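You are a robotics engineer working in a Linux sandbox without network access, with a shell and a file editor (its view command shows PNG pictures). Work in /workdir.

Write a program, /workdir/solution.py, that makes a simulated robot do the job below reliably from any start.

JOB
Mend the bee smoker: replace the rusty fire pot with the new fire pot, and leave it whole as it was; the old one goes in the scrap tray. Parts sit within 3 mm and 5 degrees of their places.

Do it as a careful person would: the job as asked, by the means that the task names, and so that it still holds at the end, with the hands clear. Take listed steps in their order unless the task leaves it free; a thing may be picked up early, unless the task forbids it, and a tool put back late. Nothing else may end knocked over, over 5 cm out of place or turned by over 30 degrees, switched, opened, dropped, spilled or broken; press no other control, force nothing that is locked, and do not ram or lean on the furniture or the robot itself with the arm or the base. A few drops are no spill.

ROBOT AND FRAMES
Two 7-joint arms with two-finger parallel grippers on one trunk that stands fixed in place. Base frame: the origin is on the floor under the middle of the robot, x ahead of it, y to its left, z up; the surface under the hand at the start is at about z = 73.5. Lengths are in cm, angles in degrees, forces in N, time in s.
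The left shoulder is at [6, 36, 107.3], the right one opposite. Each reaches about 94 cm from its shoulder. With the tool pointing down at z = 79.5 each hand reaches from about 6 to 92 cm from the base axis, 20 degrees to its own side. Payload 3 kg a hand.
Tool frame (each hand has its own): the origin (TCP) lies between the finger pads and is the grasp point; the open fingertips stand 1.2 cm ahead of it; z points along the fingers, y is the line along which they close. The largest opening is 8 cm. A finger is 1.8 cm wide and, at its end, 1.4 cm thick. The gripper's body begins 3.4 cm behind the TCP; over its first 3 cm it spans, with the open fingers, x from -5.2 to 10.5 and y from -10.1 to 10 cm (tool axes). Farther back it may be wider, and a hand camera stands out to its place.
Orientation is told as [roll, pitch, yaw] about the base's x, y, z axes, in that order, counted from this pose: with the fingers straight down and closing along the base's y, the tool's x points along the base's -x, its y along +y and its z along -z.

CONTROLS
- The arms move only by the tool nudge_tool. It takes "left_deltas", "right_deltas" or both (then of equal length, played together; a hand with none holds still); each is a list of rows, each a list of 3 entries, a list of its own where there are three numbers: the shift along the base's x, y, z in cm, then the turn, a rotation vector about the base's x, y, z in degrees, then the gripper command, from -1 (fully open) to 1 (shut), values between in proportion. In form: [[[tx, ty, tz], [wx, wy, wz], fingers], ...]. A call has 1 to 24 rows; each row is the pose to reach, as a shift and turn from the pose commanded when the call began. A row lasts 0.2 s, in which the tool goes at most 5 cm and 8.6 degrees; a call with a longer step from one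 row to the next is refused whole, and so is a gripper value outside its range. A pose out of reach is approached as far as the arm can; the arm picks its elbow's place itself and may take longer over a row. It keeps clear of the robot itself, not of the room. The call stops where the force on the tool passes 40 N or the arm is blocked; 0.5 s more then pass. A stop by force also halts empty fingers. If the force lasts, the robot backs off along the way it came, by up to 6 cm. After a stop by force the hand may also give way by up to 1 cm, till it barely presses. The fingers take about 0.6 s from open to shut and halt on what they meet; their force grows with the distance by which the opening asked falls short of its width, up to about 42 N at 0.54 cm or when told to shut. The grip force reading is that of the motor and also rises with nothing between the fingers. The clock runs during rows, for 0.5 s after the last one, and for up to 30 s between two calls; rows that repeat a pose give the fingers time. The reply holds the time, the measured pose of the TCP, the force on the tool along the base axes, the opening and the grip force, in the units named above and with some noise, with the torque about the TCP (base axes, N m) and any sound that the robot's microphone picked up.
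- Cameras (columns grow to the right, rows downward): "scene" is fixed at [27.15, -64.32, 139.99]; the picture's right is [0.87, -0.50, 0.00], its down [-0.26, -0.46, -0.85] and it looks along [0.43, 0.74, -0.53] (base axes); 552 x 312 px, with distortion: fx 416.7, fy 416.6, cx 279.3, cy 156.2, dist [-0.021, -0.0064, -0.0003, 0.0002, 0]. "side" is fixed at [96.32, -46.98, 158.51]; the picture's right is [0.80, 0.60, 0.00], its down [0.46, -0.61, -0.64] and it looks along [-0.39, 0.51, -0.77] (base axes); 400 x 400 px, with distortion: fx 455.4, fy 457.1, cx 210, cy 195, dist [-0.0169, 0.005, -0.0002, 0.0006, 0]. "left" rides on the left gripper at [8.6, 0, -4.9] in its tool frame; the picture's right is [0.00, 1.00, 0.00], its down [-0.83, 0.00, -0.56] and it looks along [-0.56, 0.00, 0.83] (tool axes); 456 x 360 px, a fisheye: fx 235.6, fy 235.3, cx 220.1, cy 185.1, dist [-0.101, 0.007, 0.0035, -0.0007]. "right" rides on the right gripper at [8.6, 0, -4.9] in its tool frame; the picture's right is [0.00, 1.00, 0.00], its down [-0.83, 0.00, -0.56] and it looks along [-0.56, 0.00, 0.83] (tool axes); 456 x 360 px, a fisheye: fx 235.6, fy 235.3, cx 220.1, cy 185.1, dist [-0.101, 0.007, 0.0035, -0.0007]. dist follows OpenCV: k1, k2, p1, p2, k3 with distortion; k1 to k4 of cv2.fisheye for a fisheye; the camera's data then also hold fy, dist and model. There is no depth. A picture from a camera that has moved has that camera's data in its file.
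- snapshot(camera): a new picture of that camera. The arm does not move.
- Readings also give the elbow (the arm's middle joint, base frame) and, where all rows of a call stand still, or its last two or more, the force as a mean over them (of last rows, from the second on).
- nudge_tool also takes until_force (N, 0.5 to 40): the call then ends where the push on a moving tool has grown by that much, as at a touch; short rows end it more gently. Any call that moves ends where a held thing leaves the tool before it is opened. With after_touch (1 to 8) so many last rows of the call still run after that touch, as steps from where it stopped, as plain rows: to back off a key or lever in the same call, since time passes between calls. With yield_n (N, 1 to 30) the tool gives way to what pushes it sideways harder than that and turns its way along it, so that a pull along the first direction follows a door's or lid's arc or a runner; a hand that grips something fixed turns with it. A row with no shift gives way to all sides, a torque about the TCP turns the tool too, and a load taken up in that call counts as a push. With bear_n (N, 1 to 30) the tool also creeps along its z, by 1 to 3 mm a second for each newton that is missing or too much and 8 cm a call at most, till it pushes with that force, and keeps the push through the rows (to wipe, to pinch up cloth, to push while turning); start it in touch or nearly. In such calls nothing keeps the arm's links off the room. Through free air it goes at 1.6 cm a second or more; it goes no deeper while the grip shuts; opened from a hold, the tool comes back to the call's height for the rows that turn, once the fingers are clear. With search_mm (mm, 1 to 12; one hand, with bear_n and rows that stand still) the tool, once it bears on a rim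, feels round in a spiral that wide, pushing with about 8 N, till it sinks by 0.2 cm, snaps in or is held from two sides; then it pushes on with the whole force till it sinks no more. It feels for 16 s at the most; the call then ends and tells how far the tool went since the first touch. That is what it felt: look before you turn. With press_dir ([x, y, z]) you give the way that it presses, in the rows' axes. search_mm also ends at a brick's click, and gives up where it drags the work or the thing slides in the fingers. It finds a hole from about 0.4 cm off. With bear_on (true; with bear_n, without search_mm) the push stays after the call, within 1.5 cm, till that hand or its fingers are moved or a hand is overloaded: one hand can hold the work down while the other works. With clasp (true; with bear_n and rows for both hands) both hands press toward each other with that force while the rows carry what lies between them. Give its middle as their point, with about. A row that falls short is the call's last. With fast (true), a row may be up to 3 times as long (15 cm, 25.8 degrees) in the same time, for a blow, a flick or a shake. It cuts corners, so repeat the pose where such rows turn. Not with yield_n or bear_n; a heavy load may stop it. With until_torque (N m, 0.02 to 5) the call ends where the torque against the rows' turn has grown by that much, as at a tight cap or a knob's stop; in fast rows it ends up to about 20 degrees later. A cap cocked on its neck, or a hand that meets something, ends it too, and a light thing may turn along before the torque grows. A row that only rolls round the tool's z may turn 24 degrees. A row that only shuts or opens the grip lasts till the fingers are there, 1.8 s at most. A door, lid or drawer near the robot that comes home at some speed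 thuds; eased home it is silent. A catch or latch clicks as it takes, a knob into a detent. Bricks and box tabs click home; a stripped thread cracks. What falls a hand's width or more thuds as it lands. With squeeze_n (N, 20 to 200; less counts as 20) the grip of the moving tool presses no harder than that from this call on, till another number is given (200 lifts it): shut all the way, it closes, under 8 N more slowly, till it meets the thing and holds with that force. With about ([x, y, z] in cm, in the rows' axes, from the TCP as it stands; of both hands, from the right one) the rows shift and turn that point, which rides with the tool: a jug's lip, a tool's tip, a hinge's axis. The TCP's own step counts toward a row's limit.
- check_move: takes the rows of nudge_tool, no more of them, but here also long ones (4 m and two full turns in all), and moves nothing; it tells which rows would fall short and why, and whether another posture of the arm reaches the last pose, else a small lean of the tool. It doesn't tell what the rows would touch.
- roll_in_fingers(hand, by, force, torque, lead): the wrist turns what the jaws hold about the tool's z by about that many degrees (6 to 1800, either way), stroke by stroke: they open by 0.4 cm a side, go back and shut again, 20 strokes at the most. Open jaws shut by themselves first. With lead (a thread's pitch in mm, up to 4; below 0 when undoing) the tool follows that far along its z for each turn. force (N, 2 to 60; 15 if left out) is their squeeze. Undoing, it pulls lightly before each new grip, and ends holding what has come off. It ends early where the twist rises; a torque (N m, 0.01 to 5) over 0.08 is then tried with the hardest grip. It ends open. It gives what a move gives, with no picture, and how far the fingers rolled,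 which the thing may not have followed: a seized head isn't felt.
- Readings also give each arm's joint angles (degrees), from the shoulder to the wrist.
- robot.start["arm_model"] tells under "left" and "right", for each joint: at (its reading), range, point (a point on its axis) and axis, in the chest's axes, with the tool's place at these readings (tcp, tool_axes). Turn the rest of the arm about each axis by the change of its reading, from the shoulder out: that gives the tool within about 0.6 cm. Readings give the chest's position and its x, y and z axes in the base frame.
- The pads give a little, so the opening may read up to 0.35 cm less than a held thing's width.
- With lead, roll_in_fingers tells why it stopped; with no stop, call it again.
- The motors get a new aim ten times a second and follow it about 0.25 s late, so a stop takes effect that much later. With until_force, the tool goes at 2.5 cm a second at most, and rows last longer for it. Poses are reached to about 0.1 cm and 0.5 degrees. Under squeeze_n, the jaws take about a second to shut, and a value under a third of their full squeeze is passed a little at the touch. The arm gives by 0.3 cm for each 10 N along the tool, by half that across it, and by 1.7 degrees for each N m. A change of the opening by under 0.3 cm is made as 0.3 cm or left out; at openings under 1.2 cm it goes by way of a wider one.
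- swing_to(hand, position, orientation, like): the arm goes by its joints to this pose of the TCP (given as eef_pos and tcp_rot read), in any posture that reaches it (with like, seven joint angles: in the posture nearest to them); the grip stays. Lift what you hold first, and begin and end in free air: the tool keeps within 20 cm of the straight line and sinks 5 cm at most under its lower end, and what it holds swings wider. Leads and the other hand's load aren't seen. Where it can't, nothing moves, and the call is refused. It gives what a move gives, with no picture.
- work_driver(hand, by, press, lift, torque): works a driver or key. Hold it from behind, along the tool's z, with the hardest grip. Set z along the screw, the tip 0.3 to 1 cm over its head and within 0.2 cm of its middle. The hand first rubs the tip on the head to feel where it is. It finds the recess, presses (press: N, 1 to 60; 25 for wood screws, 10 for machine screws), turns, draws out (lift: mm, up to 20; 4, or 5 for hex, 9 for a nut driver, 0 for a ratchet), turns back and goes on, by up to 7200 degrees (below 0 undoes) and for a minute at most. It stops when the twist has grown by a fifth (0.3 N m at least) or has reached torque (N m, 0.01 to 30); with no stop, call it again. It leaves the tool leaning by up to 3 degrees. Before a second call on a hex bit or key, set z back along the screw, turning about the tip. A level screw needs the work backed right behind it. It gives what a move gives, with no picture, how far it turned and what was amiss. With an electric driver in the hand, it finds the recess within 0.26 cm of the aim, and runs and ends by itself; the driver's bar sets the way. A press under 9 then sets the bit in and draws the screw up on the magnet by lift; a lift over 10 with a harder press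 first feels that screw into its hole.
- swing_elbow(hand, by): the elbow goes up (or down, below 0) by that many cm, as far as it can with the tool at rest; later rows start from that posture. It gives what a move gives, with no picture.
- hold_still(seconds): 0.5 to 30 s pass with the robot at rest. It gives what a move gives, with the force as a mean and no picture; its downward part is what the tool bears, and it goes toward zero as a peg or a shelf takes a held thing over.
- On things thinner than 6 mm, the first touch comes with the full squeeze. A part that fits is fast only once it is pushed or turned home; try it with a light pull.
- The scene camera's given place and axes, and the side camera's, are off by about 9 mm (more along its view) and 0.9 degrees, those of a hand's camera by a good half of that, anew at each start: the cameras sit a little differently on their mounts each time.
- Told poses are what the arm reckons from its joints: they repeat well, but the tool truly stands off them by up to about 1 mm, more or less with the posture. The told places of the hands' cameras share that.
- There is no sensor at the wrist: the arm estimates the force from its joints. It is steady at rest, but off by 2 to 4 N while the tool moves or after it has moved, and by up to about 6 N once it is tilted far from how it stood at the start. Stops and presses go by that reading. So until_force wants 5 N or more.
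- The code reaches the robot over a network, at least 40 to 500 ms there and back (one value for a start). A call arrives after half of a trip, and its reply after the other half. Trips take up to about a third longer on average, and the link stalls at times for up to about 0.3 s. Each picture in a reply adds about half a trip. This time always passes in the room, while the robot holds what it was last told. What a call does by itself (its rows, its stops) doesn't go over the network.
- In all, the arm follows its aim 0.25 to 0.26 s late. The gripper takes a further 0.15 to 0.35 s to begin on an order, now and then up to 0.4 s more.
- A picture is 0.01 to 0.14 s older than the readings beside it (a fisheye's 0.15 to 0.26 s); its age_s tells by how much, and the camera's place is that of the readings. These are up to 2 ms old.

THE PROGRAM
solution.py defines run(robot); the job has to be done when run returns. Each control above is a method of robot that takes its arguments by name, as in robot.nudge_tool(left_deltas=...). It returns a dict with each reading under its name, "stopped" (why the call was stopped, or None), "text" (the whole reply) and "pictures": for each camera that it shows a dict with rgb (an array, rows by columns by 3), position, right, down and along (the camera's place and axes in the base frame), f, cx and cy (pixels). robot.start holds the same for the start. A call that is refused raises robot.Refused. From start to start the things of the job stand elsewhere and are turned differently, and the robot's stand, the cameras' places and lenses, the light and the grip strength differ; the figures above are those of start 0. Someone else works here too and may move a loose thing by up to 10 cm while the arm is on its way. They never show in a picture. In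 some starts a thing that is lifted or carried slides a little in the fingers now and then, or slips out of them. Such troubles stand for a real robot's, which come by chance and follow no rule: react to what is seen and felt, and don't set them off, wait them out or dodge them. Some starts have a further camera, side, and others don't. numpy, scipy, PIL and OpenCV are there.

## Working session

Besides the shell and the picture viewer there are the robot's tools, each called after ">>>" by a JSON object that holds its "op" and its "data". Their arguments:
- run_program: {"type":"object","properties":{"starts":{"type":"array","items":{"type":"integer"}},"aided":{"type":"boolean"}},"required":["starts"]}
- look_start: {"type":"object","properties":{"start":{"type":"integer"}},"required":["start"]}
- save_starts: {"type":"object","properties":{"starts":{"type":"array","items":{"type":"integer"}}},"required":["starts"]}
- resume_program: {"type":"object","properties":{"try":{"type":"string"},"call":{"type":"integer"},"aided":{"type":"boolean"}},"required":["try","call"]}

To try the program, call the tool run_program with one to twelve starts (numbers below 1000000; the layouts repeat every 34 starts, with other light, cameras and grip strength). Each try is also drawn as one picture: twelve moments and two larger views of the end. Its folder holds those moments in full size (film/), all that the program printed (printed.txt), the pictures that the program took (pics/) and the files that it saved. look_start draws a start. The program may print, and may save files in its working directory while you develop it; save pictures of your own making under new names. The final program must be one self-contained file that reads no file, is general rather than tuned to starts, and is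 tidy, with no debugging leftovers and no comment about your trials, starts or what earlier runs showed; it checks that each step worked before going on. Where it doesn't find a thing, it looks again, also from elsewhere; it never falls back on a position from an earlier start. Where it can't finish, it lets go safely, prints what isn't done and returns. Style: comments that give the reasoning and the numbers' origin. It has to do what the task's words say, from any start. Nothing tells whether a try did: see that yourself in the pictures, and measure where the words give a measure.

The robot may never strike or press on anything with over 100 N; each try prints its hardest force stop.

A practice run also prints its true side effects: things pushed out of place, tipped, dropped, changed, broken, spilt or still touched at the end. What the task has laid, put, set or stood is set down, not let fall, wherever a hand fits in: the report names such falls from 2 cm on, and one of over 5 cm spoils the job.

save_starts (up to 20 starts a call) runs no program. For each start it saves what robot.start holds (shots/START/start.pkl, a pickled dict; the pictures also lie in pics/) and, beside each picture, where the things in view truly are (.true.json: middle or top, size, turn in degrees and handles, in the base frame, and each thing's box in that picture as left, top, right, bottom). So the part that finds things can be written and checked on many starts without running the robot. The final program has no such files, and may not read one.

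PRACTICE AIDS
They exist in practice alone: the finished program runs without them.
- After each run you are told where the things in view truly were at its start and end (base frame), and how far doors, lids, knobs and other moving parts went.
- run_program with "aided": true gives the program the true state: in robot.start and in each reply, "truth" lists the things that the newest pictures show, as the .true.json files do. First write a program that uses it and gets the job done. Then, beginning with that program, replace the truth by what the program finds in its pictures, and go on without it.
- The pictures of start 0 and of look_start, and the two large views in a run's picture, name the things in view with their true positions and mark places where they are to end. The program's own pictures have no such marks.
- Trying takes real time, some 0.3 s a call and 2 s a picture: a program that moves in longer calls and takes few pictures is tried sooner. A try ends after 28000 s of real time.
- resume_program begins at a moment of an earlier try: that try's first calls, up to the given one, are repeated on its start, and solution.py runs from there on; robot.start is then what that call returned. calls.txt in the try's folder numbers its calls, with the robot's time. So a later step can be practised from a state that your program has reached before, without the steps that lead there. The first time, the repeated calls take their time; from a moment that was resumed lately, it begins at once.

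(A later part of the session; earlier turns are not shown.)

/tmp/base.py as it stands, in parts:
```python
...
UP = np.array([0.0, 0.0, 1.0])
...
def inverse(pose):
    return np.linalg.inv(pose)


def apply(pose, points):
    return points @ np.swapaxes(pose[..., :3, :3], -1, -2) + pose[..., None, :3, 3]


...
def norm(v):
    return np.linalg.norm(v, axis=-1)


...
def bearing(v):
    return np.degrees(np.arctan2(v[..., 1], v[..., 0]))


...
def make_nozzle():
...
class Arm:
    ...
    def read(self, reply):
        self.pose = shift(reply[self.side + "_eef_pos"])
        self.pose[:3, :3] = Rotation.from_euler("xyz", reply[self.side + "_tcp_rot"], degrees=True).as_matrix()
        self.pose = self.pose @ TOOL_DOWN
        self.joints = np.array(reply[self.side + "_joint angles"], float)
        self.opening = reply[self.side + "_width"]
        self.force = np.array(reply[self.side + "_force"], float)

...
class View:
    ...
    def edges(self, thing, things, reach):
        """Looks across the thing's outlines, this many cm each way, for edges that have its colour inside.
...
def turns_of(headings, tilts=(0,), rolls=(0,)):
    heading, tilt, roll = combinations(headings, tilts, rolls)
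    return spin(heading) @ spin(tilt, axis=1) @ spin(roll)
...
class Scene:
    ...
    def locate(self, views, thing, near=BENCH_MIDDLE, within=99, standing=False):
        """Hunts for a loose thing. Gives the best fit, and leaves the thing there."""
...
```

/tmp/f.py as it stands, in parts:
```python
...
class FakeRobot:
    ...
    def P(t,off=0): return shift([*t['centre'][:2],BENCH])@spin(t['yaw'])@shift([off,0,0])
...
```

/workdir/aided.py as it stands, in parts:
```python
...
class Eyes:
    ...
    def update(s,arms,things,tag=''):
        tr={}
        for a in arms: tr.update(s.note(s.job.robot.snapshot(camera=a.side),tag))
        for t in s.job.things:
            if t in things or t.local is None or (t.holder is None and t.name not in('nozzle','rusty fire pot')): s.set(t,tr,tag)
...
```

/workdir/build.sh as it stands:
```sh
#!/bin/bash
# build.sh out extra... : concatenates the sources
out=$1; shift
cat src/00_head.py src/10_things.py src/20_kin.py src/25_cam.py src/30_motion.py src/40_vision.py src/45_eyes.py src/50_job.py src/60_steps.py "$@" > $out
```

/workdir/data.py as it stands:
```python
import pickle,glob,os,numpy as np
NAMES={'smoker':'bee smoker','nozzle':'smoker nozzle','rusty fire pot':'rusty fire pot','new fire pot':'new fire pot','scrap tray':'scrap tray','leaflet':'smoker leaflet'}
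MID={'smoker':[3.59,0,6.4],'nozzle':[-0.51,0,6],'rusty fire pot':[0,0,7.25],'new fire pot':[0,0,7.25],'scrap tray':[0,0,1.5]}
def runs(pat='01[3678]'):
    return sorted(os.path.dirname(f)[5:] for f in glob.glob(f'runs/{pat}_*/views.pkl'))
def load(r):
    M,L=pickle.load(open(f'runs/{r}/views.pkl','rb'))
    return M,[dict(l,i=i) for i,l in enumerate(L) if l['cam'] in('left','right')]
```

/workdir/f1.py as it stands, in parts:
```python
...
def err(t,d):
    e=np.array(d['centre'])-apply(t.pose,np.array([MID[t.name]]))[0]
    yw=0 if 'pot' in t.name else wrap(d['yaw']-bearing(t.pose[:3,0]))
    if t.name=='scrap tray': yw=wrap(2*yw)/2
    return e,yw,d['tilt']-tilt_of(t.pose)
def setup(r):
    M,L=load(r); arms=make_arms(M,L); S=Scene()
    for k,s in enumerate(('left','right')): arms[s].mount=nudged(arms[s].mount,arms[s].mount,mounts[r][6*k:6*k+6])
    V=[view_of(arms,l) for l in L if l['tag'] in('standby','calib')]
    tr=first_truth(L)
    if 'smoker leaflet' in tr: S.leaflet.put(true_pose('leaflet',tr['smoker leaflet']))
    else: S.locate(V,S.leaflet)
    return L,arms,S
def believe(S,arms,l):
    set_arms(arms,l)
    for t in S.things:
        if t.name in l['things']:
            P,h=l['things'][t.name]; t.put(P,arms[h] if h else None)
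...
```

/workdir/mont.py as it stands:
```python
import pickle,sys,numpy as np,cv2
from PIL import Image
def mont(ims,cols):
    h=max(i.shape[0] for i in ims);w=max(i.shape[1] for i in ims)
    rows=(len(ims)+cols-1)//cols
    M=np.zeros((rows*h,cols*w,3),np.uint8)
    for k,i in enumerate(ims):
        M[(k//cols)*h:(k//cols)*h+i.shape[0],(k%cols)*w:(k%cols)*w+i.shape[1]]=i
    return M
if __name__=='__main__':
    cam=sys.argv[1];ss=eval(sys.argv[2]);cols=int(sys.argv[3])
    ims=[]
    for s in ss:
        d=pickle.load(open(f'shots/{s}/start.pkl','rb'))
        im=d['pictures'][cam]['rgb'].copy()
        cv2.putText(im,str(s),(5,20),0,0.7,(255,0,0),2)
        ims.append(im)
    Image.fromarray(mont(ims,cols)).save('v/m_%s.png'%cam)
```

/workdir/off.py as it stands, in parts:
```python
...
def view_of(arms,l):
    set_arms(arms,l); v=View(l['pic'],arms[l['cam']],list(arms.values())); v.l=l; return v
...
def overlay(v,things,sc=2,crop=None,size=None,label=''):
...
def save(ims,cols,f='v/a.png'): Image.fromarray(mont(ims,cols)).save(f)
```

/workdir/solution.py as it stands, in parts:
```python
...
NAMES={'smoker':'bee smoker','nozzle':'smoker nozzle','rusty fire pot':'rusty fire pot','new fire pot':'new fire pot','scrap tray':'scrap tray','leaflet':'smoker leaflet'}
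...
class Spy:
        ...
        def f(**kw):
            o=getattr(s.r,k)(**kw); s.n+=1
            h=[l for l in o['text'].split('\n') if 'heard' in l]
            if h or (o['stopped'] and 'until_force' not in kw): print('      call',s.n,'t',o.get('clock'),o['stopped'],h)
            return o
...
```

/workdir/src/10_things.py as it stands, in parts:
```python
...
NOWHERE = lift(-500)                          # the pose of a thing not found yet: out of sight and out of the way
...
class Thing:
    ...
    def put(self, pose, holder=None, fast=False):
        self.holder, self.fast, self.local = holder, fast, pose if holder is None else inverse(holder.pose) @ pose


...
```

```bash
cd /workdir && cat > f2.py <<'E'
import pickle,numpy as np,collections
np.set_printoptions(suppress=True,linewidth=200,precision=2)
R=pickle.load(open('/tmp/fa.pkl','rb'))+pickle.load(open('/tmp/fb.pkl','rb'))
G=collections.defaultdict(list)
for x in R:
    if x[5]>=30: G[(x[3],x[4],x[2],x[11]<40)].append(x)
for k in sorted(G):
    g=G[k]; E=np.array([x[8] for x in g]); h=np.hypot(E[:,0],E[:,1])
    print(k,len(g),'seen',int(np.median([x[5] for x in g])),'share',np.percentile([x[6] for x in g],[0,10,50]),'merit',np.percentile([x[7] for x in g],[0,10,50]),'xy',np.percentile(h,[50,90,100]),'z',np.percentile(E[:,2],[0,50,100]),'yaw',np.percentile([abs(x[9]) for x in g],[50,100]),'tilt',np.percentile([abs(x[10]) for x in g],[50,100]))
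E
python3 f2.py
```

```text
('new fire pot', False, 'grasp', np.False_) 2 seen 42 share [0.59 0.6  0.64] merit [0.39 0.4  0.43] xy [0.46 0.76 0.83] z [-0. -0. -0.] yaw [0. 0.] tilt [0. 0.]
('new fire pot', False, 'grasp', np.True_) 29 seen 167 share [0.74 0.81 0.88] merit [0.47 0.62 1.1 ] xy [0.08 0.19 0.44] z [-0. -0.  0.] yaw [0. 0.] tilt [0. 0.]
('new fire pot', False, 'hover', np.False_) 3 seen 46 share [0.6  0.62 0.69] merit [0.41 0.43 0.5 ] xy [0.17 0.53 0.62] z [-0. -0.  0.] yaw [0. 0.] tilt [0. 0.]
('new fire pot', False, 'hover', np.True_) 34 seen 123 share [0.72 0.81 0.89] merit [0.51 0.79 1.11] xy [0.06 0.15 0.17] z [-0. -0.  0.] yaw [0. 0.] tilt [0. 0.]
('new fire pot', False, 'left', np.False_) 4 seen 53 share [0.82 0.82 0.86] merit [0.35 0.4  0.67] xy [0.06 0.15 0.18] z [-0.  0.  0.] yaw [0. 0.] tilt [0. 0.]
('new fire pot', False, 'left', np.True_) 21 seen 134 share [0.68 0.83 0.94] merit [0.44 0.57 1.19] xy [0.08 0.18 0.66] z [-0.    0.03  0.18] yaw [0. 0.] tilt [0.  0.3]
('new fire pot', False, 'off', np.False_) 4 seen 158 share [0.76 0.76 0.8 ] merit [0.79 0.81 0.95] xy [0.06 0.1  0.11] z [-0. -0.  0.] yaw [0. 0.] tilt [0. 0.]
('new fire pot', False, 'off', np.True_) 14 seen 189 share [0.7  0.75 0.83] merit [0.65 0.86 1.  ] xy [0.06 0.14 0.18] z [-0.  0.  0.] yaw [0. 0.] tilt [0. 0.]
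('new fire pot', False, 'over', np.False_) 11 seen 109 share [0.71 0.74 0.8 ] merit [0.58 0.62 0.84] xy [0.06 0.12 0.2 ] z [-0.  0.  0.] yaw [0. 0.] tilt [0. 0.]
('new fire pot', False, 'over', np.True_) 15 seen 107 share [0.65 0.69 0.85] merit [0.65 0.76 0.83] xy [0.07 0.17 0.19] z [-0. -0.  0.] yaw [0. 0.] tilt [0. 0.]
('new fire pot', False, 'press', np.False_) 1 seen 156 share [0.87 0.87 0.87] merit [0.97 0.97 0.97] xy [0.09 0.09 0.09] z [0. 0. 0.] yaw [0. 0.] tilt [0. 0.]
('new fire pot', False, 'press', np.True_) 15 seen 85 share [0.66 0.72 0.86] merit [0.28 0.48 0.74] xy [0.08 0.19 1.17] z [-0. -0.  0.] yaw [0. 0.] tilt [0. 0.]
('new fire pot', False, 'trouble', np.False_) 3 seen 128 share [0.75 0.76 0.82] merit [0.8  0.85 1.03] xy [0.07 0.08 0.08] z [-0. -0.  0.] yaw [0. 0.] tilt [0. 0.]
('new fire pot', False, 'trouble', np.True_) 4 seen 232 share [0.22 0.3  0.52] merit [0.11 0.17 0.32] xy [0.32 2.75 3.72] z [-21.49  -2.87  -0.  ] yaw [0. 0.] tilt [0. 5.]
('new fire pot', True, 'over', np.True_) 11 seen 325 share [0.9  0.92 0.95] merit [1.   1.02 1.05] xy [0.06 0.11 0.13] z [-0.11  0.02  0.07] yaw [0. 0.] tilt [0.28 0.57]
('nozzle', False, 'end', np.False_) 11 seen 129 share [0.81 0.83 0.86] merit [0.92 0.96 0.99] xy [0.12 0.18 0.24] z [0. 0. 0.] yaw [0.02 0.15] tilt [1. 1.]
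('nozzle', False, 'grasp', np.False_) 3 seen 59 share [0.95 0.95 0.97] merit [1.04 1.04 1.07] xy [0.15 0.18 0.18] z [-0.  0.  0.] yaw [0.01 0.01] tilt [0. 0.]
('nozzle', False, 'grasp', np.True_) 43 seen 323 share [0.53 0.64 0.72] merit [0.73 0.84 1.  ] xy [0.05 0.16 0.47] z [-0. -0.  0.] yaw [0.14 0.95] tilt [0. 0.]
('nozzle', False, 'hover', np.False_) 3 seen 78 share [0.84 0.85 0.89] merit [0.87 0.87 0.9 ] xy [0.12 0.18 0.2 ] z [-0. -0.  0.] yaw [0.03 0.03] tilt [0. 0.]
('nozzle', False, 'hover', np.True_) 46 seen 231 share [0.   0.59 0.76] merit [-0.44  0.77  0.92] xy [0.06 0.16 8.73] z [-0. -0.  0.] yaw [ 0.09 10.23] tilt [0. 0.]
('nozzle', False, 'left', np.False_) 2 seen 74 share [0.84 0.84 0.84] merit [0.85 0.86 0.88] xy [0.16 0.18 0.18] z [0. 0. 0.] yaw [0.05 0.09] tilt [0. 0.]
('nozzle', False, 'left', np.True_) 28 seen 221 share [0.58 0.66 0.77] merit [0.32 0.87 0.99] xy [0.07 0.2  0.66] z [-0.15 -0.    0.06] yaw [0.31 3.57] tilt [0.04 0.6 ]
('nozzle', False, 'on', np.True_) 11 seen 236 share [0.62 0.71 0.83] merit [0.84 0.88 0.99] xy [0.05 0.11 0.13] z [-0.01  0.03  0.07] yaw [0.2  0.91] tilt [0.68 0.9 ]
('nozzle', False, 'over', np.False_) 3 seen 104 share [0.78 0.79 0.82] merit [0.64 0.65 0.7 ] xy [0.09 0.12 0.12] z [-0. -0.  0.] yaw [0.06 0.07] tilt [0. 0.]
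('nozzle', False, 'over', np.True_) 22 seen 149 share [0.74 0.81 0.86] merit [0.72 0.76 0.9 ] xy [0.09 0.17 0.17] z [-0.  0.  0.] yaw [0.09 0.32] tilt [0. 0.]
('nozzle', False, 'press', np.True_) 18 seen 286 share [0.56 0.59 0.78] merit [0.68 0.75 0.95] xy [0.05 0.1  0.11] z [-0.  0.  0.] yaw [0.15 0.46] tilt [0. 0.]
('nozzle', False, 'trouble', np.False_) 1 seen 88 share [0.84 0.84 0.84] merit [0.91 0.91 0.91] xy [0.06 0.06 0.06] z [0. 0. 0.] yaw [0.05 0.05] tilt [0. 0.]
('nozzle', False, 'trouble', np.True_) 6 seen 257 share [0.08 0.1  0.45] merit [-0.31 -0.3   0.21] xy [ 0.74 14.73 23.03] z [-26.59  -4.85   0.  ] yaw [  0.13 104.14] tilt [  0.15 111.9 ]
('nozzle', True, 'near', np.True_) 11 seen 369 share [0.62 0.64 0.71] merit [0.76 0.82 0.91] xy [0.06 0.15 0.17] z [-0.16 -0.05  0.  ] yaw [0.15 0.83] tilt [0.38 0.64]
('nozzle', True, 'off', np.True_) 18 seen 391 share [0.44 0.58 0.68] merit [0.73 0.84 0.94] xy [0.08 0.13 0.26] z [-0.17 -0.02  0.08] yaw [0.25 1.03] tilt [0.39 1.21]
('nozzle', True, 'over', np.True_) 27 seen 398 share [0.59 0.66 0.71] merit [0.77 0.88 0.93] xy [0.06 0.12 0.16] z [-0.16 -0.02  0.12] yaw [0.26 1.07] tilt [0.32 0.74]
('rusty fire pot', False, 'end', np.False_) 10 seen 132 share [0.74 0.79 0.88] merit [0.84 0.94 1.1 ] xy [0.06 0.16 0.17] z [-0.  0.  0.] yaw [0. 0.] tilt [0. 0.]
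('rusty fire pot', False, 'end', np.True_) 1 seen 154 share [0.9 0.9 0.9] merit [1.13 1.13 1.13] xy [0.03 0.03 0.03] z [0. 0. 0.] yaw [0. 0.] tilt [0. 0.]
('rusty fire pot', False, 'grasp', np.True_) 20 seen 161 share [0.56 0.61 0.78] merit [0.18 0.7  1.  ] xy [0.07 0.11 0.18] z [-0.01 -0.    0.  ] yaw [0. 0.] tilt [0.   0.01]
('rusty fire pot', False, 'hover', np.False_) 5 seen 49 share [0.76 0.76 0.78] merit [0.7  0.71 0.81] xy [0.07 0.09 0.09] z [-0.  0.  0.] yaw [0. 0.] tilt [0. 0.]
('rusty fire pot', False, 'hover', np.True_) 20 seen 142 share [0.59 0.68 0.82] merit [0.48 0.86 1.12] xy [0.06 0.1  0.12] z [-0. -0.  0.] yaw [0. 0.] tilt [0. 0.]
('rusty fire pot', False, 'left', np.False_) 2 seen 64 share [0.32 0.37 0.56] merit [0.2  0.27 0.52] xy [0.04 0.05 0.05] z [-0. -0.  0.] yaw [0. 0.] tilt [0. 0.]
('rusty fire pot', False, 'left', np.True_) 22 seen 204 share [0.4  0.71 0.88] merit [0.5  0.64 1.19] xy [0.06 0.1  0.17] z [-0.    0.1   0.13] yaw [0. 0.] tilt [0.1  0.42]
('rusty fire pot', False, 'near', np.False_) 2 seen 140 share [0.78 0.79 0.84] merit [0.93 0.95 1.04] xy [0.08 0.1  0.1 ] z [0. 0. 0.] yaw [0. 0.] tilt [0. 0.]
('rusty fire pot', False, 'near', np.True_) 6 seen 65 share [0.76 0.81 0.88] merit [0.7  0.73 0.84] xy [0.09 0.12 0.13] z [-0. -0.  0.] yaw [0. 0.] tilt [0. 0.]
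('rusty fire pot', False, 'off', np.True_) 5 seen 35 share [0.4  0.47 0.57] merit [0.32 0.36 0.62] xy [0.34 0.71 0.95] z [-0.05 -0.05 -0.05] yaw [0. 0.] tilt [0. 0.]
('rusty fire pot', False, 'on', np.False_) 4 seen 74 share [0.72 0.74 0.83] merit [0.72 0.77 0.89] xy [0.06 0.1  0.11] z [-0.  0.  0.] yaw [0. 0.] tilt [0. 0.]
('rusty fire pot', False, 'over', np.False_) 7 seen 92 share [0.7  0.78 0.86] merit [0.85 0.88 0.95] xy [0.1  0.15 0.18] z [-0.  0.  0.] yaw [0. 0.] tilt [0. 0.]
('rusty fire pot', False, 'over', np.True_) 21 seen 50 share [0.69 0.72 0.8 ] merit [0.51 0.63 0.76] xy [0.05 0.14 0.14] z [-0.  0.  0.] yaw [0. 0.] tilt [0. 0.]
('rusty fire pot', False, 'trouble', np.False_) 3 seen 83 share [0.65 0.67 0.76] merit [0.55 0.63 0.97] xy [0.02 0.09 0.1 ] z [-0. -0.  0.] yaw [0. 0.] tilt [0. 0.]
('rusty fire pot', False, 'trouble', np.True_) 3 seen 134 share [0.23 0.35 0.82] merit [0.06 0.27 1.07] xy [0.06 0.27 0.32] z [-7.38 -0.    0.  ] yaw [0. 0.] tilt [0.   0.22]
('rusty fire pot', True, 'over', np.True_) 14 seen 312 share [0.81 0.83 0.88] merit [1.11 1.11 1.15] xy [0.04 0.07 0.09] z [-0.08 -0.01  0.06] yaw [0. 0.] tilt [0.32 0.62]
('scrap tray', False, 'end', np.False_) 7 seen 68 share [0.53 0.54 0.61] merit [0.48 0.5  0.57] xy [0.11 0.24 0.31] z [0. 0. 0.] yaw [0.18 0.27] tilt [0. 0.]
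('scrap tray', False, 'grasp', np.False_) 2 seen 45 share [0.5  0.53 0.64] merit [0.35 0.39 0.56] xy [0.12 0.16 0.17] z [0. 0. 0.] yaw [0.05 0.07] tilt [0. 0.]
('scrap tray', False, 'grasp', np.True_) 15 seen 49 share [0.2  0.4  0.78] merit [0.04 0.26 0.88] xy [0.12 1.1  2.14] z [-0.  0.  0.] yaw [0.24 4.86] tilt [0. 0.]
('scrap tray', False, 'hover', np.False_) 9 seen 48 share [0.3  0.39 0.5 ] merit [0.27 0.29 0.5 ] xy [0.1  0.16 0.19] z [-0.  0.  0.] yaw [0.07 0.2 ] tilt [0. 0.]
('scrap tray', False, 'hover', np.True_) 13 seen 54 share [0.63 0.67 0.98] merit [0.52 0.57 0.96] xy [0.12 0.4  2.32] z [-0.  0.  0.] yaw [0.29 2.96] tilt [0. 0.]
('scrap tray', False, 'left', np.False_) 2 seen 52 share [0.16 0.19 0.33] merit [0.14 0.18 0.35] xy [0.16 0.16 0.16] z [0. 0. 0.] yaw [0.4  0.41] tilt [0. 0.]
('scrap tray', False, 'left', np.True_) 26 seen 99 share [0.58 0.6  0.92] merit [0.53 0.63 0.98] xy [0.11 0.23 2.55] z [0. 0. 0.] yaw [0.32 5.86] tilt [0.   0.01]
('scrap tray', False, 'near', np.False_) 4 seen 84 share [0.49 0.5  0.54] merit [0.5  0.51 0.58] xy [0.1  0.14 0.14] z [0. 0. 0.] yaw [0.1  0.39] tilt [0. 0.]
('scrap tray', False, 'near', np.True_) 7 seen 50 share [0.55 0.63 0.79] merit [0.52 0.52 0.66] xy [0.11 0.6  1.27] z [-0.  0.  0.] yaw [0.24 1.67] tilt [0. 0.]
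('scrap tray', False, 'off', np.False_) 3 seen 72 share [0.62 0.64 0.7 ] merit [0.67 0.68 0.7 ] xy [0.09 0.16 0.18] z [0. 0. 0.] yaw [0.18 0.44] tilt [0. 0.]
('scrap tray', False, 'off', np.True_) 9 seen 63 share [0.5  0.54 0.85] merit [0.39 0.56 0.76] xy [0.1  0.16 0.17] z [-0.  0.  0.] yaw [0.11 0.33] tilt [0. 0.]
('scrap tray', False, 'on', np.False_) 4 seen 50 share [0.19 0.24 0.43] merit [0.22 0.24 0.46] xy [0.06 0.07 0.07] z [0. 0. 0.] yaw [0.19 0.24] tilt [0. 0.]
('scrap tray', False, 'on', np.True_) 4 seen 39 share [0.8  0.84 0.95] merit [0.79 0.8  0.82] xy [0.14 0.17 0.17] z [0. 0. 0.] yaw [0.08 0.23] tilt [0. 0.]
('scrap tray', False, 'over', np.False_) 13 seen 81 share [0.55 0.56 0.64] merit [0.55 0.56 0.64] xy [0.07 0.14 0.15] z [-0.  0.  0.] yaw [0.23 0.7 ] tilt [0. 0.]
('scrap tray', False, 'over', np.True_) 30 seen 107 share [0.47 0.62 0.86] merit [0.36 0.63 0.91] xy [0.08 0.15 0.77] z [-0.  0.  0.] yaw [0.25 2.88] tilt [0.   0.01]
('scrap tray', False, 'press', np.False_) 10 seen 101 share [0.65 0.68 0.75] merit [0.79 0.87 0.94] xy [0.09 0.13 0.2 ] z [0. 0. 0.] yaw [0.13 0.29] tilt [0. 0.]
('scrap tray', False, 'press', np.True_) 8 seen 85 share [0.59 0.71 0.84] merit [0.69 0.77 1.  ] xy [0.19 0.26 0.28] z [0. 0. 0.] yaw [0.22 0.97] tilt [0. 0.]
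('scrap tray', False, 'trouble', np.True_) 3 seen 106 share [0.64 0.67 0.81] merit [0.72 0.74 0.82] xy [0.07 0.11 0.11] z [0. 0. 0.] yaw [0.21 0.22] tilt [0. 0.]
('smoker', False, 'end', np.False_) 11 seen 211 share [0.71 0.72 0.77] merit [0.84 0.87 0.99] xy [0.1  0.14 0.2 ] z [-0. -0.  0.] yaw [0.15 0.4 ] tilt [0. 0.]
('smoker', False, 'grasp', np.True_) 50 seen 244 share [0.66 0.77 0.88] merit [0.48 0.65 0.9 ] xy [0.06 0.15 0.53] z [-0.  0.  0.] yaw [0.16 8.28] tilt [0.   0.01]
('smoker', False, 'hover', np.False_) 1 seen 233 share [0.78 0.78 0.78] merit [1.02 1.02 1.02] xy [0.14 0.14 0.14] z [-0. -0. -0.] yaw [0.27 0.27] tilt [0. 0.]
('smoker', False, 'hover', np.True_) 55 seen 216 share [0.74 0.77 0.87] merit [0.57 0.74 1.02] xy [0.06 0.14 0.24] z [-0.  0.  0.] yaw [0.14 1.67] tilt [0. 0.]
('smoker', False, 'left', np.False_) 4 seen 150 share [0.61 0.67 0.8 ] merit [0.26 0.46 0.98] xy [0.19 0.4  0.45] z [-0.  0.  0.] yaw [0.14 0.82] tilt [0. 0.]
('smoker', False, 'left', np.True_) 30 seen 235 share [0.73 0.78 0.86] merit [0.61 0.71 1.08] xy [0.06 0.12 0.14] z [-0. -0.  0.] yaw [0.15 0.89] tilt [0. 0.]
('smoker', False, 'near', np.True_) 11 seen 348 share [0.74 0.78 0.8 ] merit [0.93 0.94 1.03] xy [0.04 0.07 0.09] z [-0.  0.  0.] yaw [0.13 0.36] tilt [0. 0.]
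('smoker', False, 'off', np.True_) 18 seen 325 share [0.51 0.74 0.81] merit [0.7  0.89 0.94] xy [0.09 0.16 0.57] z [-0.1 -0.1  0. ] yaw [0.31 5.52] tilt [0.   0.01]
('smoker', False, 'on', np.True_) 11 seen 204 share [0.79 0.82 0.87] merit [0.66 0.77 1.07] xy [0.05 0.12 0.12] z [-0.  0.  0.] yaw [0.16 0.94] tilt [0. 0.]
('smoker', False, 'over', np.False_) 4 seen 226 share [0.73 0.74 0.79] merit [0.83 0.83 0.84] xy [0.1  0.24 0.29] z [-0. -0.  0.] yaw [0.08 0.39] tilt [0. 0.]
('smoker', False, 'over', np.True_) 47 seen 296 share [0.65 0.71 0.8 ] merit [0.58 0.79 0.95] xy [0.07 0.14 0.41] z [-0. -0.  0.] yaw [0.14 0.6 ] tilt [0. 0.]
('smoker', False, 'press', np.True_) 18 seen 381 share [0.72 0.77 0.82] merit [0.57 0.9  1.01] xy [0.05 0.11 0.16] z [-0. -0.  0.] yaw [0.15 0.62] tilt [0. 0.]
('smoker', False, 'trouble', np.False_) 2 seen 274 share [0.71 0.71 0.72] merit [0.76 0.77 0.8 ] xy [0.08 0.08 0.08] z [-0. -0. -0.] yaw [0.43 0.72] tilt [0. 0.]
('smoker', False, 'trouble', np.True_) 5 seen 218 share [0.74 0.75 0.79] merit [0.67 0.77 0.97] xy [0.08 0.11 0.12] z [-0.  0.  0.] yaw [0.09 0.43] tilt [0. 0.]
```

```bash
cd /workdir && python3 - <<'E'
import pickle,numpy as np
np.set_printoptions(suppress=True,linewidth=200,precision=2)
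R=pickle.load(open('/tmp/fa.pkl','rb'))+pickle.load(open('/tmp/fb.pkl','rb'))
for x in R:
    if x[5]>=30 and x[3]!='scrap tray' and (np.hypot(*x[8][:2])>0.25 or abs(x[9])>1.5 or x[6]<0.55): print(x[:6],round(x[6],2),round(x[7],2),x[8],round(x[9],1),round(x[10],1),round(x[11]))
E
```

```text
('016_start2', 19, 'trouble', 'nozzle', False, np.float64(376.0)) 0.12 -0.31 [ -4.73   4.36 -21.76] -104.1 111.9 12
('016_start21', 17, 'off', 'rusty fire pot', False, np.float64(31.0)) 0.77 0.62 [ 0.09  0.26 -0.05] 0 -0.0 30
('016_start31', 12, 'press', 'new fire pot', False, np.float64(32.0)) 0.66 0.28 [-0.06  1.17 -0.  ] 0 -0.0 32
('016_start31', 14, 'hover', 'new fire pot', False, np.float64(45.0)) 0.6 0.65 [ 0.56  0.28 -0.  ] 0 -0.0 43
('016_start31', 15, 'grasp', 'new fire pot', False, np.float64(39.0)) 0.59 0.39 [-0.31  0.77 -0.  ] 0 -0.0 41
('016_start31', 29, 'trouble', 'new fire pot', False, np.float64(221.0)) 0.22 0.11 [  2.51  -2.75 -21.49] 0 -0.0 16
('016_start32', 14, 'hover', 'smoker', False, np.float64(68.0)) 0.74 0.6 [ 0.04 -0.03  0.  ] -1.7 -0.0 20
('016_start32', 15, 'grasp', 'nozzle', False, np.float64(348.0)) 0.53 0.88 [ 0.08 -0.09 -0.  ] -0.2 -0.0 8
('016_start32', 17, 'off', 'nozzle', True, np.float64(376.0)) 0.44 0.73 [-0.02 -0.05 -0.08] -0.1 -0.1 8
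('016_start32', 21, 'left', 'smoker', False, np.float64(88.0)) 0.81 1.07 [-0.37  0.25  0.  ] 0.8 -0.0 51
('016_start33', 19, 'trouble', 'nozzle', False, np.float64(318.0)) 0.15 -0.2 [-1.34  0.32 -9.7 ] 0.1 -0.3 15
('018_start10', 17, 'off', 'rusty fire pot', False, np.float64(45.0)) 0.4 0.41 [ 0.24  0.24 -0.05] 0 -0.0 25
('018_start10', 19, 'over', 'smoker', False, np.float64(98.0)) 0.77 0.81 [-0.32 -0.25  0.  ] -0.1 -0.0 19
('018_start10', 21, 'over', 'smoker', False, np.float64(99.0)) 0.76 0.81 [-0.31 -0.22  0.  ] -0.2 -0.0 19
('018_start10', 30, 'grasp', 'smoker', False, np.float64(179.0)) 0.87 1.05 [-0.09 -0.27 -0.  ] 0.1 -0.0 32
('018_start11', 31, 'left', 'rusty fire pot', False, np.float64(31.0)) 0.32 0.2 [0.05 0.03 0.  ] 0 -0.0 41
('018_start12', 31, 'left', 'nozzle', False, np.float64(56.0)) 0.82 1.01 [-0.45 -0.48  0.  ] -1.5 -0.0 26
('018_start12', 31, 'left', 'rusty fire pot', False, np.float64(43.0)) 0.4 0.5 [-0.03  0.03  0.  ] 0 -0.0 24
('018_start12', 32, 'hover', 'nozzle', False, np.float64(230.0)) 0.0 -0.44 [-8.43  2.3  -0.  ] 2.9 -0.0 19
('018_start13', 17, 'off', 'rusty fire pot', False, np.float64(35.0)) 0.57 0.32 [ 0.38 -0.87 -0.05] 0 -0.0 27
('018_start14', 14, 'hover', 'nozzle', False, np.float64(242.0)) 0.52 0.67 [-0.01  0.02 -0.  ] 0.3 -0.0 17
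('018_start14', 21, 'left', 'new fire pot', False, np.float64(78.0)) 0.91 0.6 [ 0.28 -0.6  -0.  ] 0 -0.0 39
('018_start14', 24, 'trouble', 'rusty fire pot', False, np.float64(185.0)) 0.23 0.06 [ 0.02 -0.32 -7.38] 0 -0.2 16
('018_start15', 31, 'left', 'nozzle', False, np.float64(57.0)) 0.89 0.96 [-0.14  0.08  0.  ] -3.6 -0.0 28
('018_start16', 28, 'grasp', 'smoker', False, np.float64(249.0)) 0.89 0.99 [-0.38  0.38 -0.  ] -8.3 -0.0 20
('018_start17', 23, 'grasp', 'new fire pot', False, np.float64(46.0)) 0.85 0.59 [ 0.19  0.4  -0.  ] 0 -0.0 33
('018_start17', 31, 'left', 'nozzle', False, np.float64(55.0)) 0.8 0.89 [-0.06  0.07 -0.  ] -2.1 -0.0 25
('018_start17', 32, 'hover', 'nozzle', False, np.float64(222.0)) 0.0 -0.44 [-7.87 -1.08  0.  ] 10.2 -0.0 19
('018_start18', 17, 'off', 'nozzle', True, np.float64(408.0)) 0.58 0.9 [ 0.02 -0.26 -0.  ] 0.0 0.7 11
('018_start18', 23, 'grasp', 'nozzle', False, np.float64(38.0)) 0.87 0.78 [-0.47 -0.03  0.  ] 0.1 -0.0 20
('018_start18', 24, 'over', 'smoker', False, np.float64(242.0)) 0.78 0.84 [-0.07 -0.29 -0.  ] 0.1 -0.0 43
('018_start18', 26, 'left', 'smoker', False, np.float64(89.0)) 0.61 0.26 [ 0.2  -0.18  0.  ] 0.0 -0.0 44
('018_start20', 24, 'over', 'smoker', False, np.float64(184.0)) 0.8 0.88 [-0.12  0.37  0.  ] 0.4 -0.0 39
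('018_start6', 19, 'trouble', 'nozzle', False, np.float64(337.0)) 0.08 -0.28 [ 16.37 -16.19 -26.59] -54.0 103.9 12
('018_start8', 17, 'off', 'smoker', False, np.float64(301.0)) 0.51 0.7 [ 0.06  0.56 -0.  ] 5.5 -0.0 25
('018_start8', 17, 'off', 'rusty fire pot', False, np.float64(69.0)) 0.57 0.64 [ 0.35 -0.06 -0.05] 0 -0.0 22
('018_start8', 29, 'trouble', 'new fire pot', False, np.float64(244.0)) 0.48 0.32 [-0.28 -0.39 -2.86] 0 5.0 13
```

```bash
cd /workdir && cat > g1.py <<'E'
__name__='x'; exec(open('f1.py').read())
ims=[]
for r in sys.argv[1].split():
    L,arms,S=setup(r); A=[l for l in L if l['tag']=='after']
    if not A: print(r,'none'); continue
    tr={}
    for l in A: tr.update(l['truth'])
    believe(S,arms,A[0]); V=[view_of(arms,l) for l in A]
    bad=[t for t in (S.nozzle,S.old_pot,S.new_pot) if NAMES[t.name] in tr and (norm(err(t,tr[NAMES[t.name]])[0])>0.7 or tr[NAMES[t.name]]['tilt']>3)]
    for t in bad: t.put(NOWHERE)
    for t in bad:
        for name,sel in(('standby',V[:2]),('all',V)):
            t0=time.time(); f=S.locate(sel,t); d={}
            for v in sel: d.update(v.l['truth'])
            d=d.get(NAMES[t.name],tr[NAMES[t.name]]); e,yw,tl=err(t,d)
            o=[g.merit for g in S.fits if norm(apply(g.local,t.grip[None])[0]-apply(t.pose,t.grip[None])[0])>3]
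            print(r,t.name,name,len(sel),f'merit {f.merit:.2f} share {f.share:.2f} seen {f.seen:.0f} next {max(o,default=0):.2f}',d['centre'],d['tilt'],'err',e,round(tl,1),round(time.time()-t0,1),flush=True)
        near=sorted(V,key=lambda v:-(lambda f:0 if f is None else len(f[0]))(v.edges(t,S.things,0.2)))[:2]
        ims+=[overlay(v,[x for x in S.things if x is not S.leaflet],3,(t.centre,11),330,r) for v in near]
save(ims,6,sys.argv[2])
E
export OMP_NUM_THREADS=1 OPENBLAS_NUM_THREADS=1; (python3 g1.py '016_start2 016_start31 016_start32 016_start33 018_start6 018_start8 018_start14 013_start9' v/b.png > /tmp/a.txt 2>&1 &) ; sleep 2; time python3 g1.py '017_start1 017_start3 017_start4 017_start5 017_start19 017_start21' v/a.png > /tmp/b.txt 2>&1; sleep 10; cat /tmp/a.txt /tmp/b.txt
```

```text
016_start2 nozzle standby 2 merit 1.11 share 0.82 seen 194 next 0.84 [63.9, 9.8, 76.5] 112 err [ 0.05 -0.14  0.42] -2.9 2.5
016_start2 nozzle all 4 merit 1.10 share 0.79 seen 366 next 0.87 [63.9, 9.8, 76.5] 112 err [ 0.06 -0.14  0.26] -2.0 4.7
018_start6 nozzle standby 2 merit 1.16 share 0.88 seen 104 next 0.80 [64.0, -19.4, 77.2] 104 err [-0.39 -0.29  0.29] -6.0 2.1
018_start6 nozzle all 6 merit 1.28 share 0.88 seen 510 next 0.82 [64.0, -19.4, 77.2] 104 err [-0.07  0.02 -0.02] -0.8 6.1
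018_start8 new fire pot standby 2 merit 0.94 share 0.79 seen 150 next 0.73 [63.7, -22.5, 80.8] 0 err [0.02 0.   0.05] 0.0 1.1
018_start8 new fire pot all 6 merit 1.08 share 0.72 seen 633 next 0.80 [63.7, -22.5, 80.8] 0 err [0.04 0.03 0.05] 0.0 2.3
013_start9 none
017_start1 nozzle standby 2 merit 1.03 share 0.91 seen 67 next 0.88 [76.1, -7.2, 76.5] 112 err [-0.29 -0.09  0.34] -0.8 2.7
017_start1 nozzle all 6 merit 1.23 share 0.91 seen 504 next 0.94 [76.1, -7.2, 76.5] 112 err [-0.12  0.03  0.09] -0.0 6.6
017_start1 new fire pot standby 2 merit 0.90 share 0.76 seen 55 next 0.65 [-39.6, -34.8, 2.9] 91 err [-113.62  -18.44  -78.25] 91.0 1.0
017_start1 new fire pot all 6 merit 1.26 share 0.90 seen 411 next 0.56 [-39.6, -34.8, 2.9] 91 err [-113.64  -18.52  -78.25] 91.0 2.8
017_start3 nozzle standby 2 merit 0.99 share 0.86 seen 134 next 0.83 [49.9, -15.0, 79.5] 0 err [-0.21 -0.14  0.  ] 0.0 2.3
017_start3 nozzle all 10 merit 1.03 share 0.84 seen 1069 next 0.77 [49.9, -15.0, 79.5] 0 err [-0.02 -0.03  0.  ] 0.0 9.4
017_start4 nozzle standby 2 merit 0.90 share 0.62 seen 126 next 0.87 [55.2, -12.3, 76.5] 112 err [-0.91  2.47 -0.49] -7.3 2.4
017_start4 nozzle all 10 merit 1.13 share 0.80 seen 920 next 0.72 [55.2, -12.3, 76.5] 112 err [-0.01 -0.1   0.21] -2.1 10.7
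017_start4 new fire pot standby 2 merit 0.81 share 0.60 seen 57 next 0.62 [48.1, -2.4, 76.4] 90 err [-30.16  -4.29  -4.75] 90.0 1.1
017_start4 new fire pot all 10 merit 1.20 share 0.83 seen 869 next 1.11 [48.1, -2.4, 76.4] 90 err [-0.06  0.1   0.22] 1.6 4.0
017_start5 nozzle standby 2 merit 1.00 share 0.68 seen 118 next 0.83 [45.6, -5.1, 76.5] 112 err [-2.08  2.82  0.86] -13.8 2.6
017_start5 nozzle all 8 merit 1.06 share 0.79 seen 580 next 0.89 [45.6, -5.1, 76.5] 112 err [-0.12 -0.06  0.23] 0.3 8.1
017_start19 nozzle standby 2 merit 1.03 share 0.72 seen 124 next 0.88 [44.0, 7.3, 76.5] 112 err [-2.42  1.67  0.65] -13.3 2.2
017_start19 nozzle all 10 merit 1.17 share 0.86 seen 751 next 0.99 [44.0, 7.3, 76.5] 112 err [-0.02 -0.07  0.03] -0.1 9.1
017_start19 new fire pot standby 2 merit 0.91 share 0.73 seen 56 next 0.74 [35.9, -22.9, 76.3] 91 err [-33.88 -15.71  -4.85] 91.0 1.0
017_start19 new fire pot all 10 merit 1.09 share 0.72 seen 668 next 0.93 [35.9, -22.9, 76.3] 91 err [0.09 0.07 0.1 ] 0.4 3.6
017_start21 nozzle standby 2 merit 1.13 share 0.89 seen 111 next 0.82 [53.1, 4.4, 76.5] 112 err [-0.17  0.1   0.36] -4.5 2.0
017_start21 nozzle all 6 merit 1.05 share 0.68 seen 528 next 0.81 [53.1, 4.4, 76.5] 112 err [-0.41  0.59  0.5 ] -19.9 5.2
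017_start21 new fire pot standby 2 merit 0.92 share 0.74 seen 58 next 0.73 [-1.2, -62.5, 2.9] 90 err [-78.46 -57.47 -78.25] 90.0 0.8
017_start21 new fire pot all 6 merit 0.99 share 0.74 seen 177 next 0.62 [-1.2, -62.5, 2.9] 90 err [-78.19 -57.66 -78.25] 90.0 2.2
real	1m25.135s
user	1m22.956s
sys	0m2.153s
```

View /workdir/v/a.png

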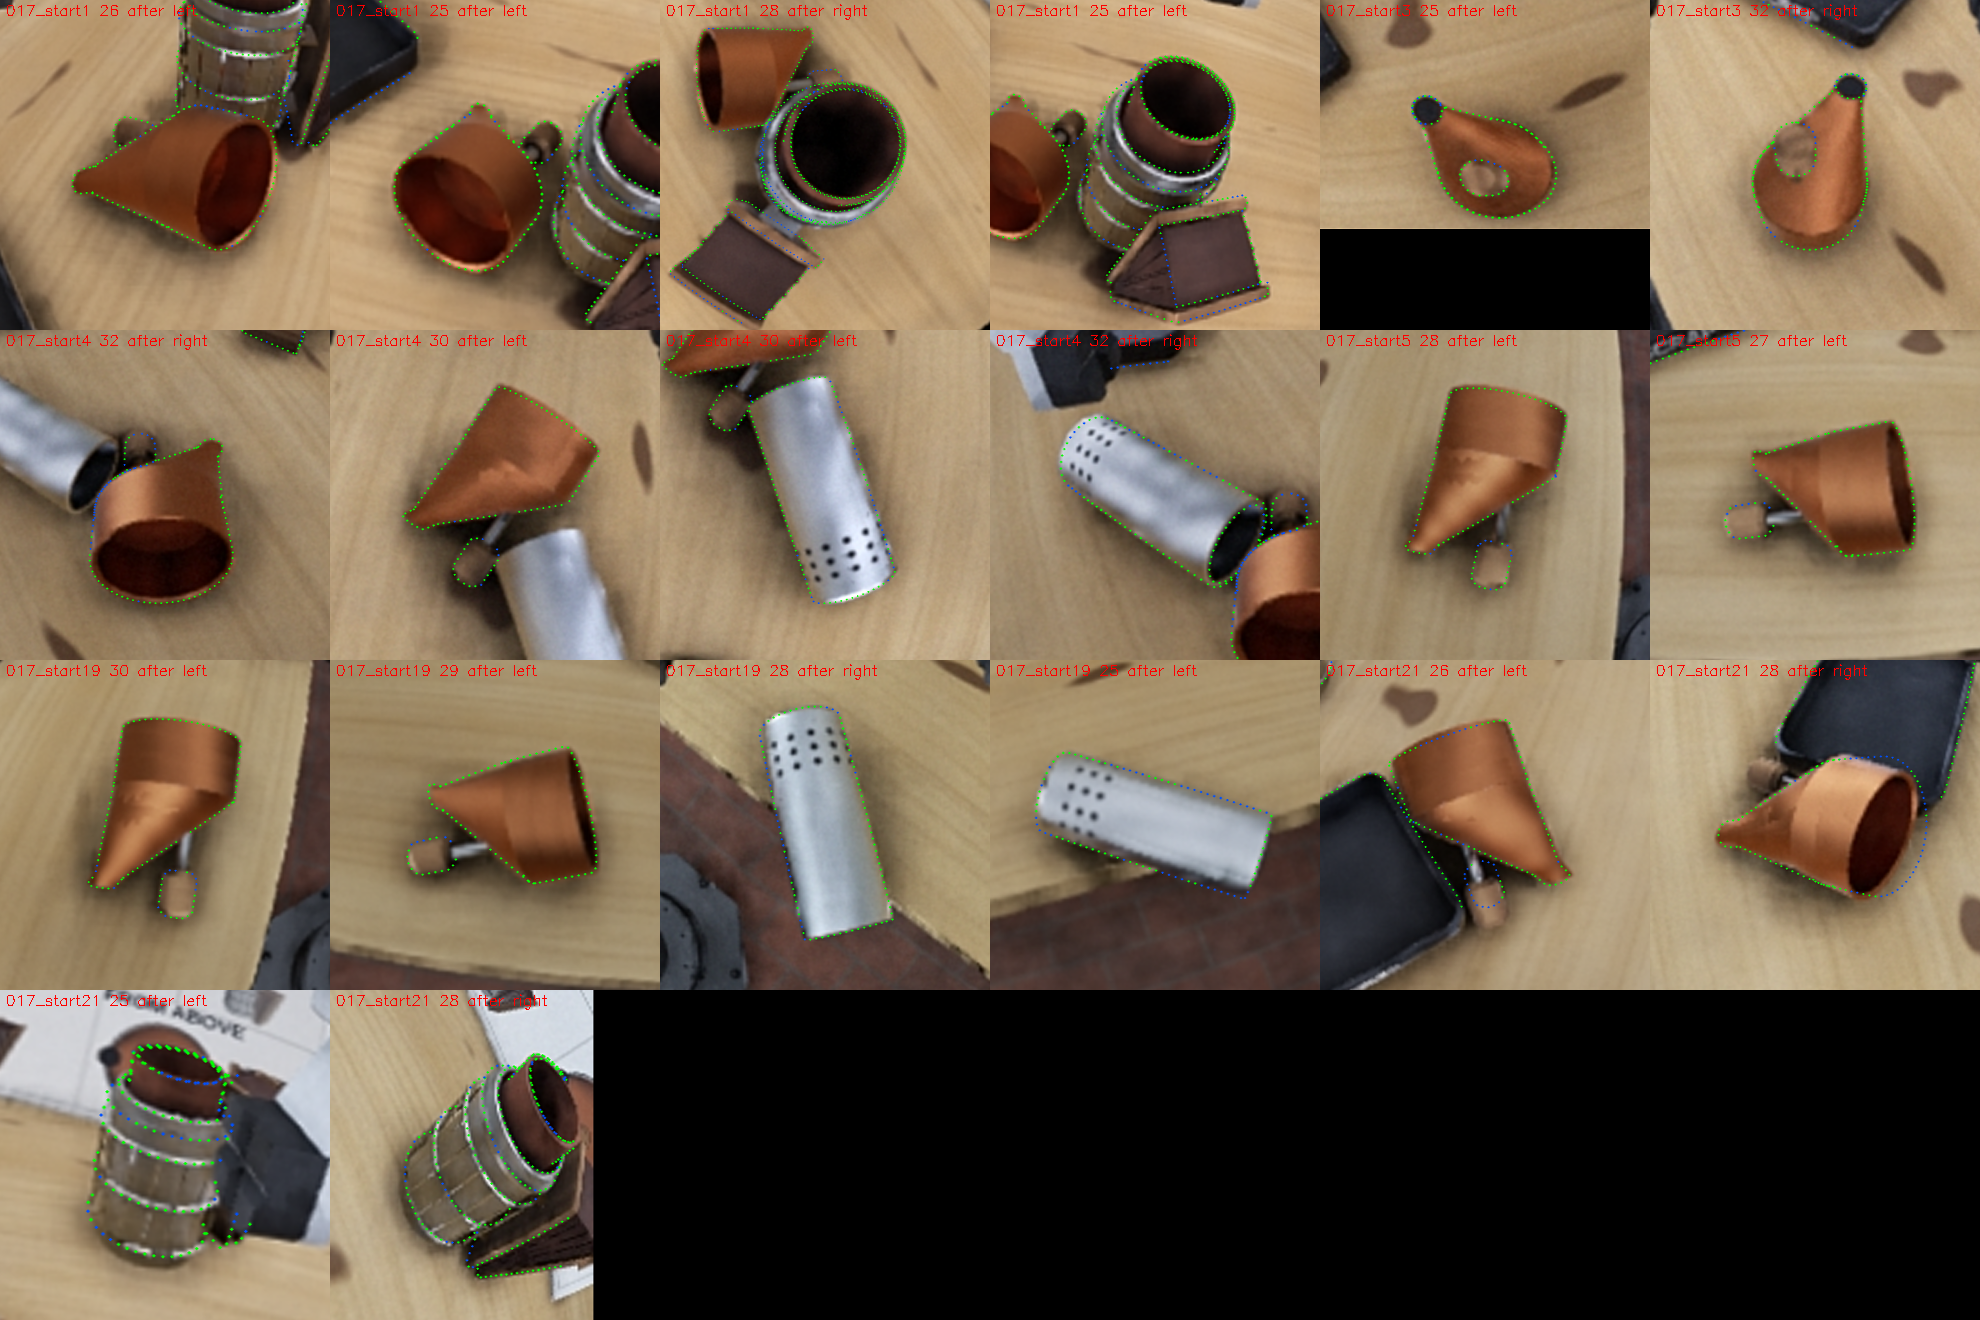

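```bash
cd /workdir && cat > /tmp/h.py <<'E'
exec(open('off.py').read())
n=make_nozzle(); P=np.concatenate([s.corners for s in n.solids]); h=ConvexHull(P)
A=norm(np.cross(P[h.simplices[:,1]]-P[h.simplices[:,0]],P[h.simplices[:,2]]-P[h.simplices[:,0]]))/2
for k in np.argsort(-A)[:12]:
    d=h.equations[k,:3]; print(round(A[k],1),d,'tilt',np.degrees(np.arccos(-d[2])).round(1),'roll',bearing(d).round(1),'mid h',-(h.equations[k,:3]@np.array(MID['nozzle'])+h.equations[k,3]).round(2))
for t,r in((104,0),(112,-80),(112,80)):
    print((inverse(turns_of([0],[t],[r])[0])[:3,:3]@-UP))
E
python3 /tmp/h.py
```

```text
21.3 [-0.09  0.93  0.37] tilt 111.5 roll 95.7 mid h 2.96
21.3 [-0.09 -0.93  0.37] tilt 111.5 roll -95.7 mid h 2.96
5.7 [-0.75  0.67  0.01] tilt 90.3 roll 138.3 mid h 3.66
5.7 [-0.75 -0.67  0.01] tilt 90.3 roll -138.3 mid h 3.66
2.9 [-0.99  0.07 -0.09] tilt 84.8 roll 176.2 mid h 4.09
2.9 [-0.99 -0.07 -0.09] tilt 84.8 roll -176.3 mid h 4.09
2.9 [-0.98 -0.19 -0.08] tilt 85.1 roll -168.8 mid h 4.07
2.9 [-0.98  0.19 -0.08] tilt 85.1 roll 168.8 mid h 4.07
2.9 [-0.94  0.32 -0.07] tilt 85.9 roll 161.3 mid h 4.01
2.9 [-0.94 -0.32 -0.07] tilt 85.9 roll -161.3 mid h 4.01
2.9 [-0.9   0.44 -0.05] tilt 87.0 roll 153.7 mid h 3.92
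2.9 [-0.9  -0.44 -0.05] tilt 87.0 roll -153.8 mid h 3.92
[0.97 0.   0.24]
[0.16 0.91 0.37]
[ 0.16 -0.91  0.37]
```

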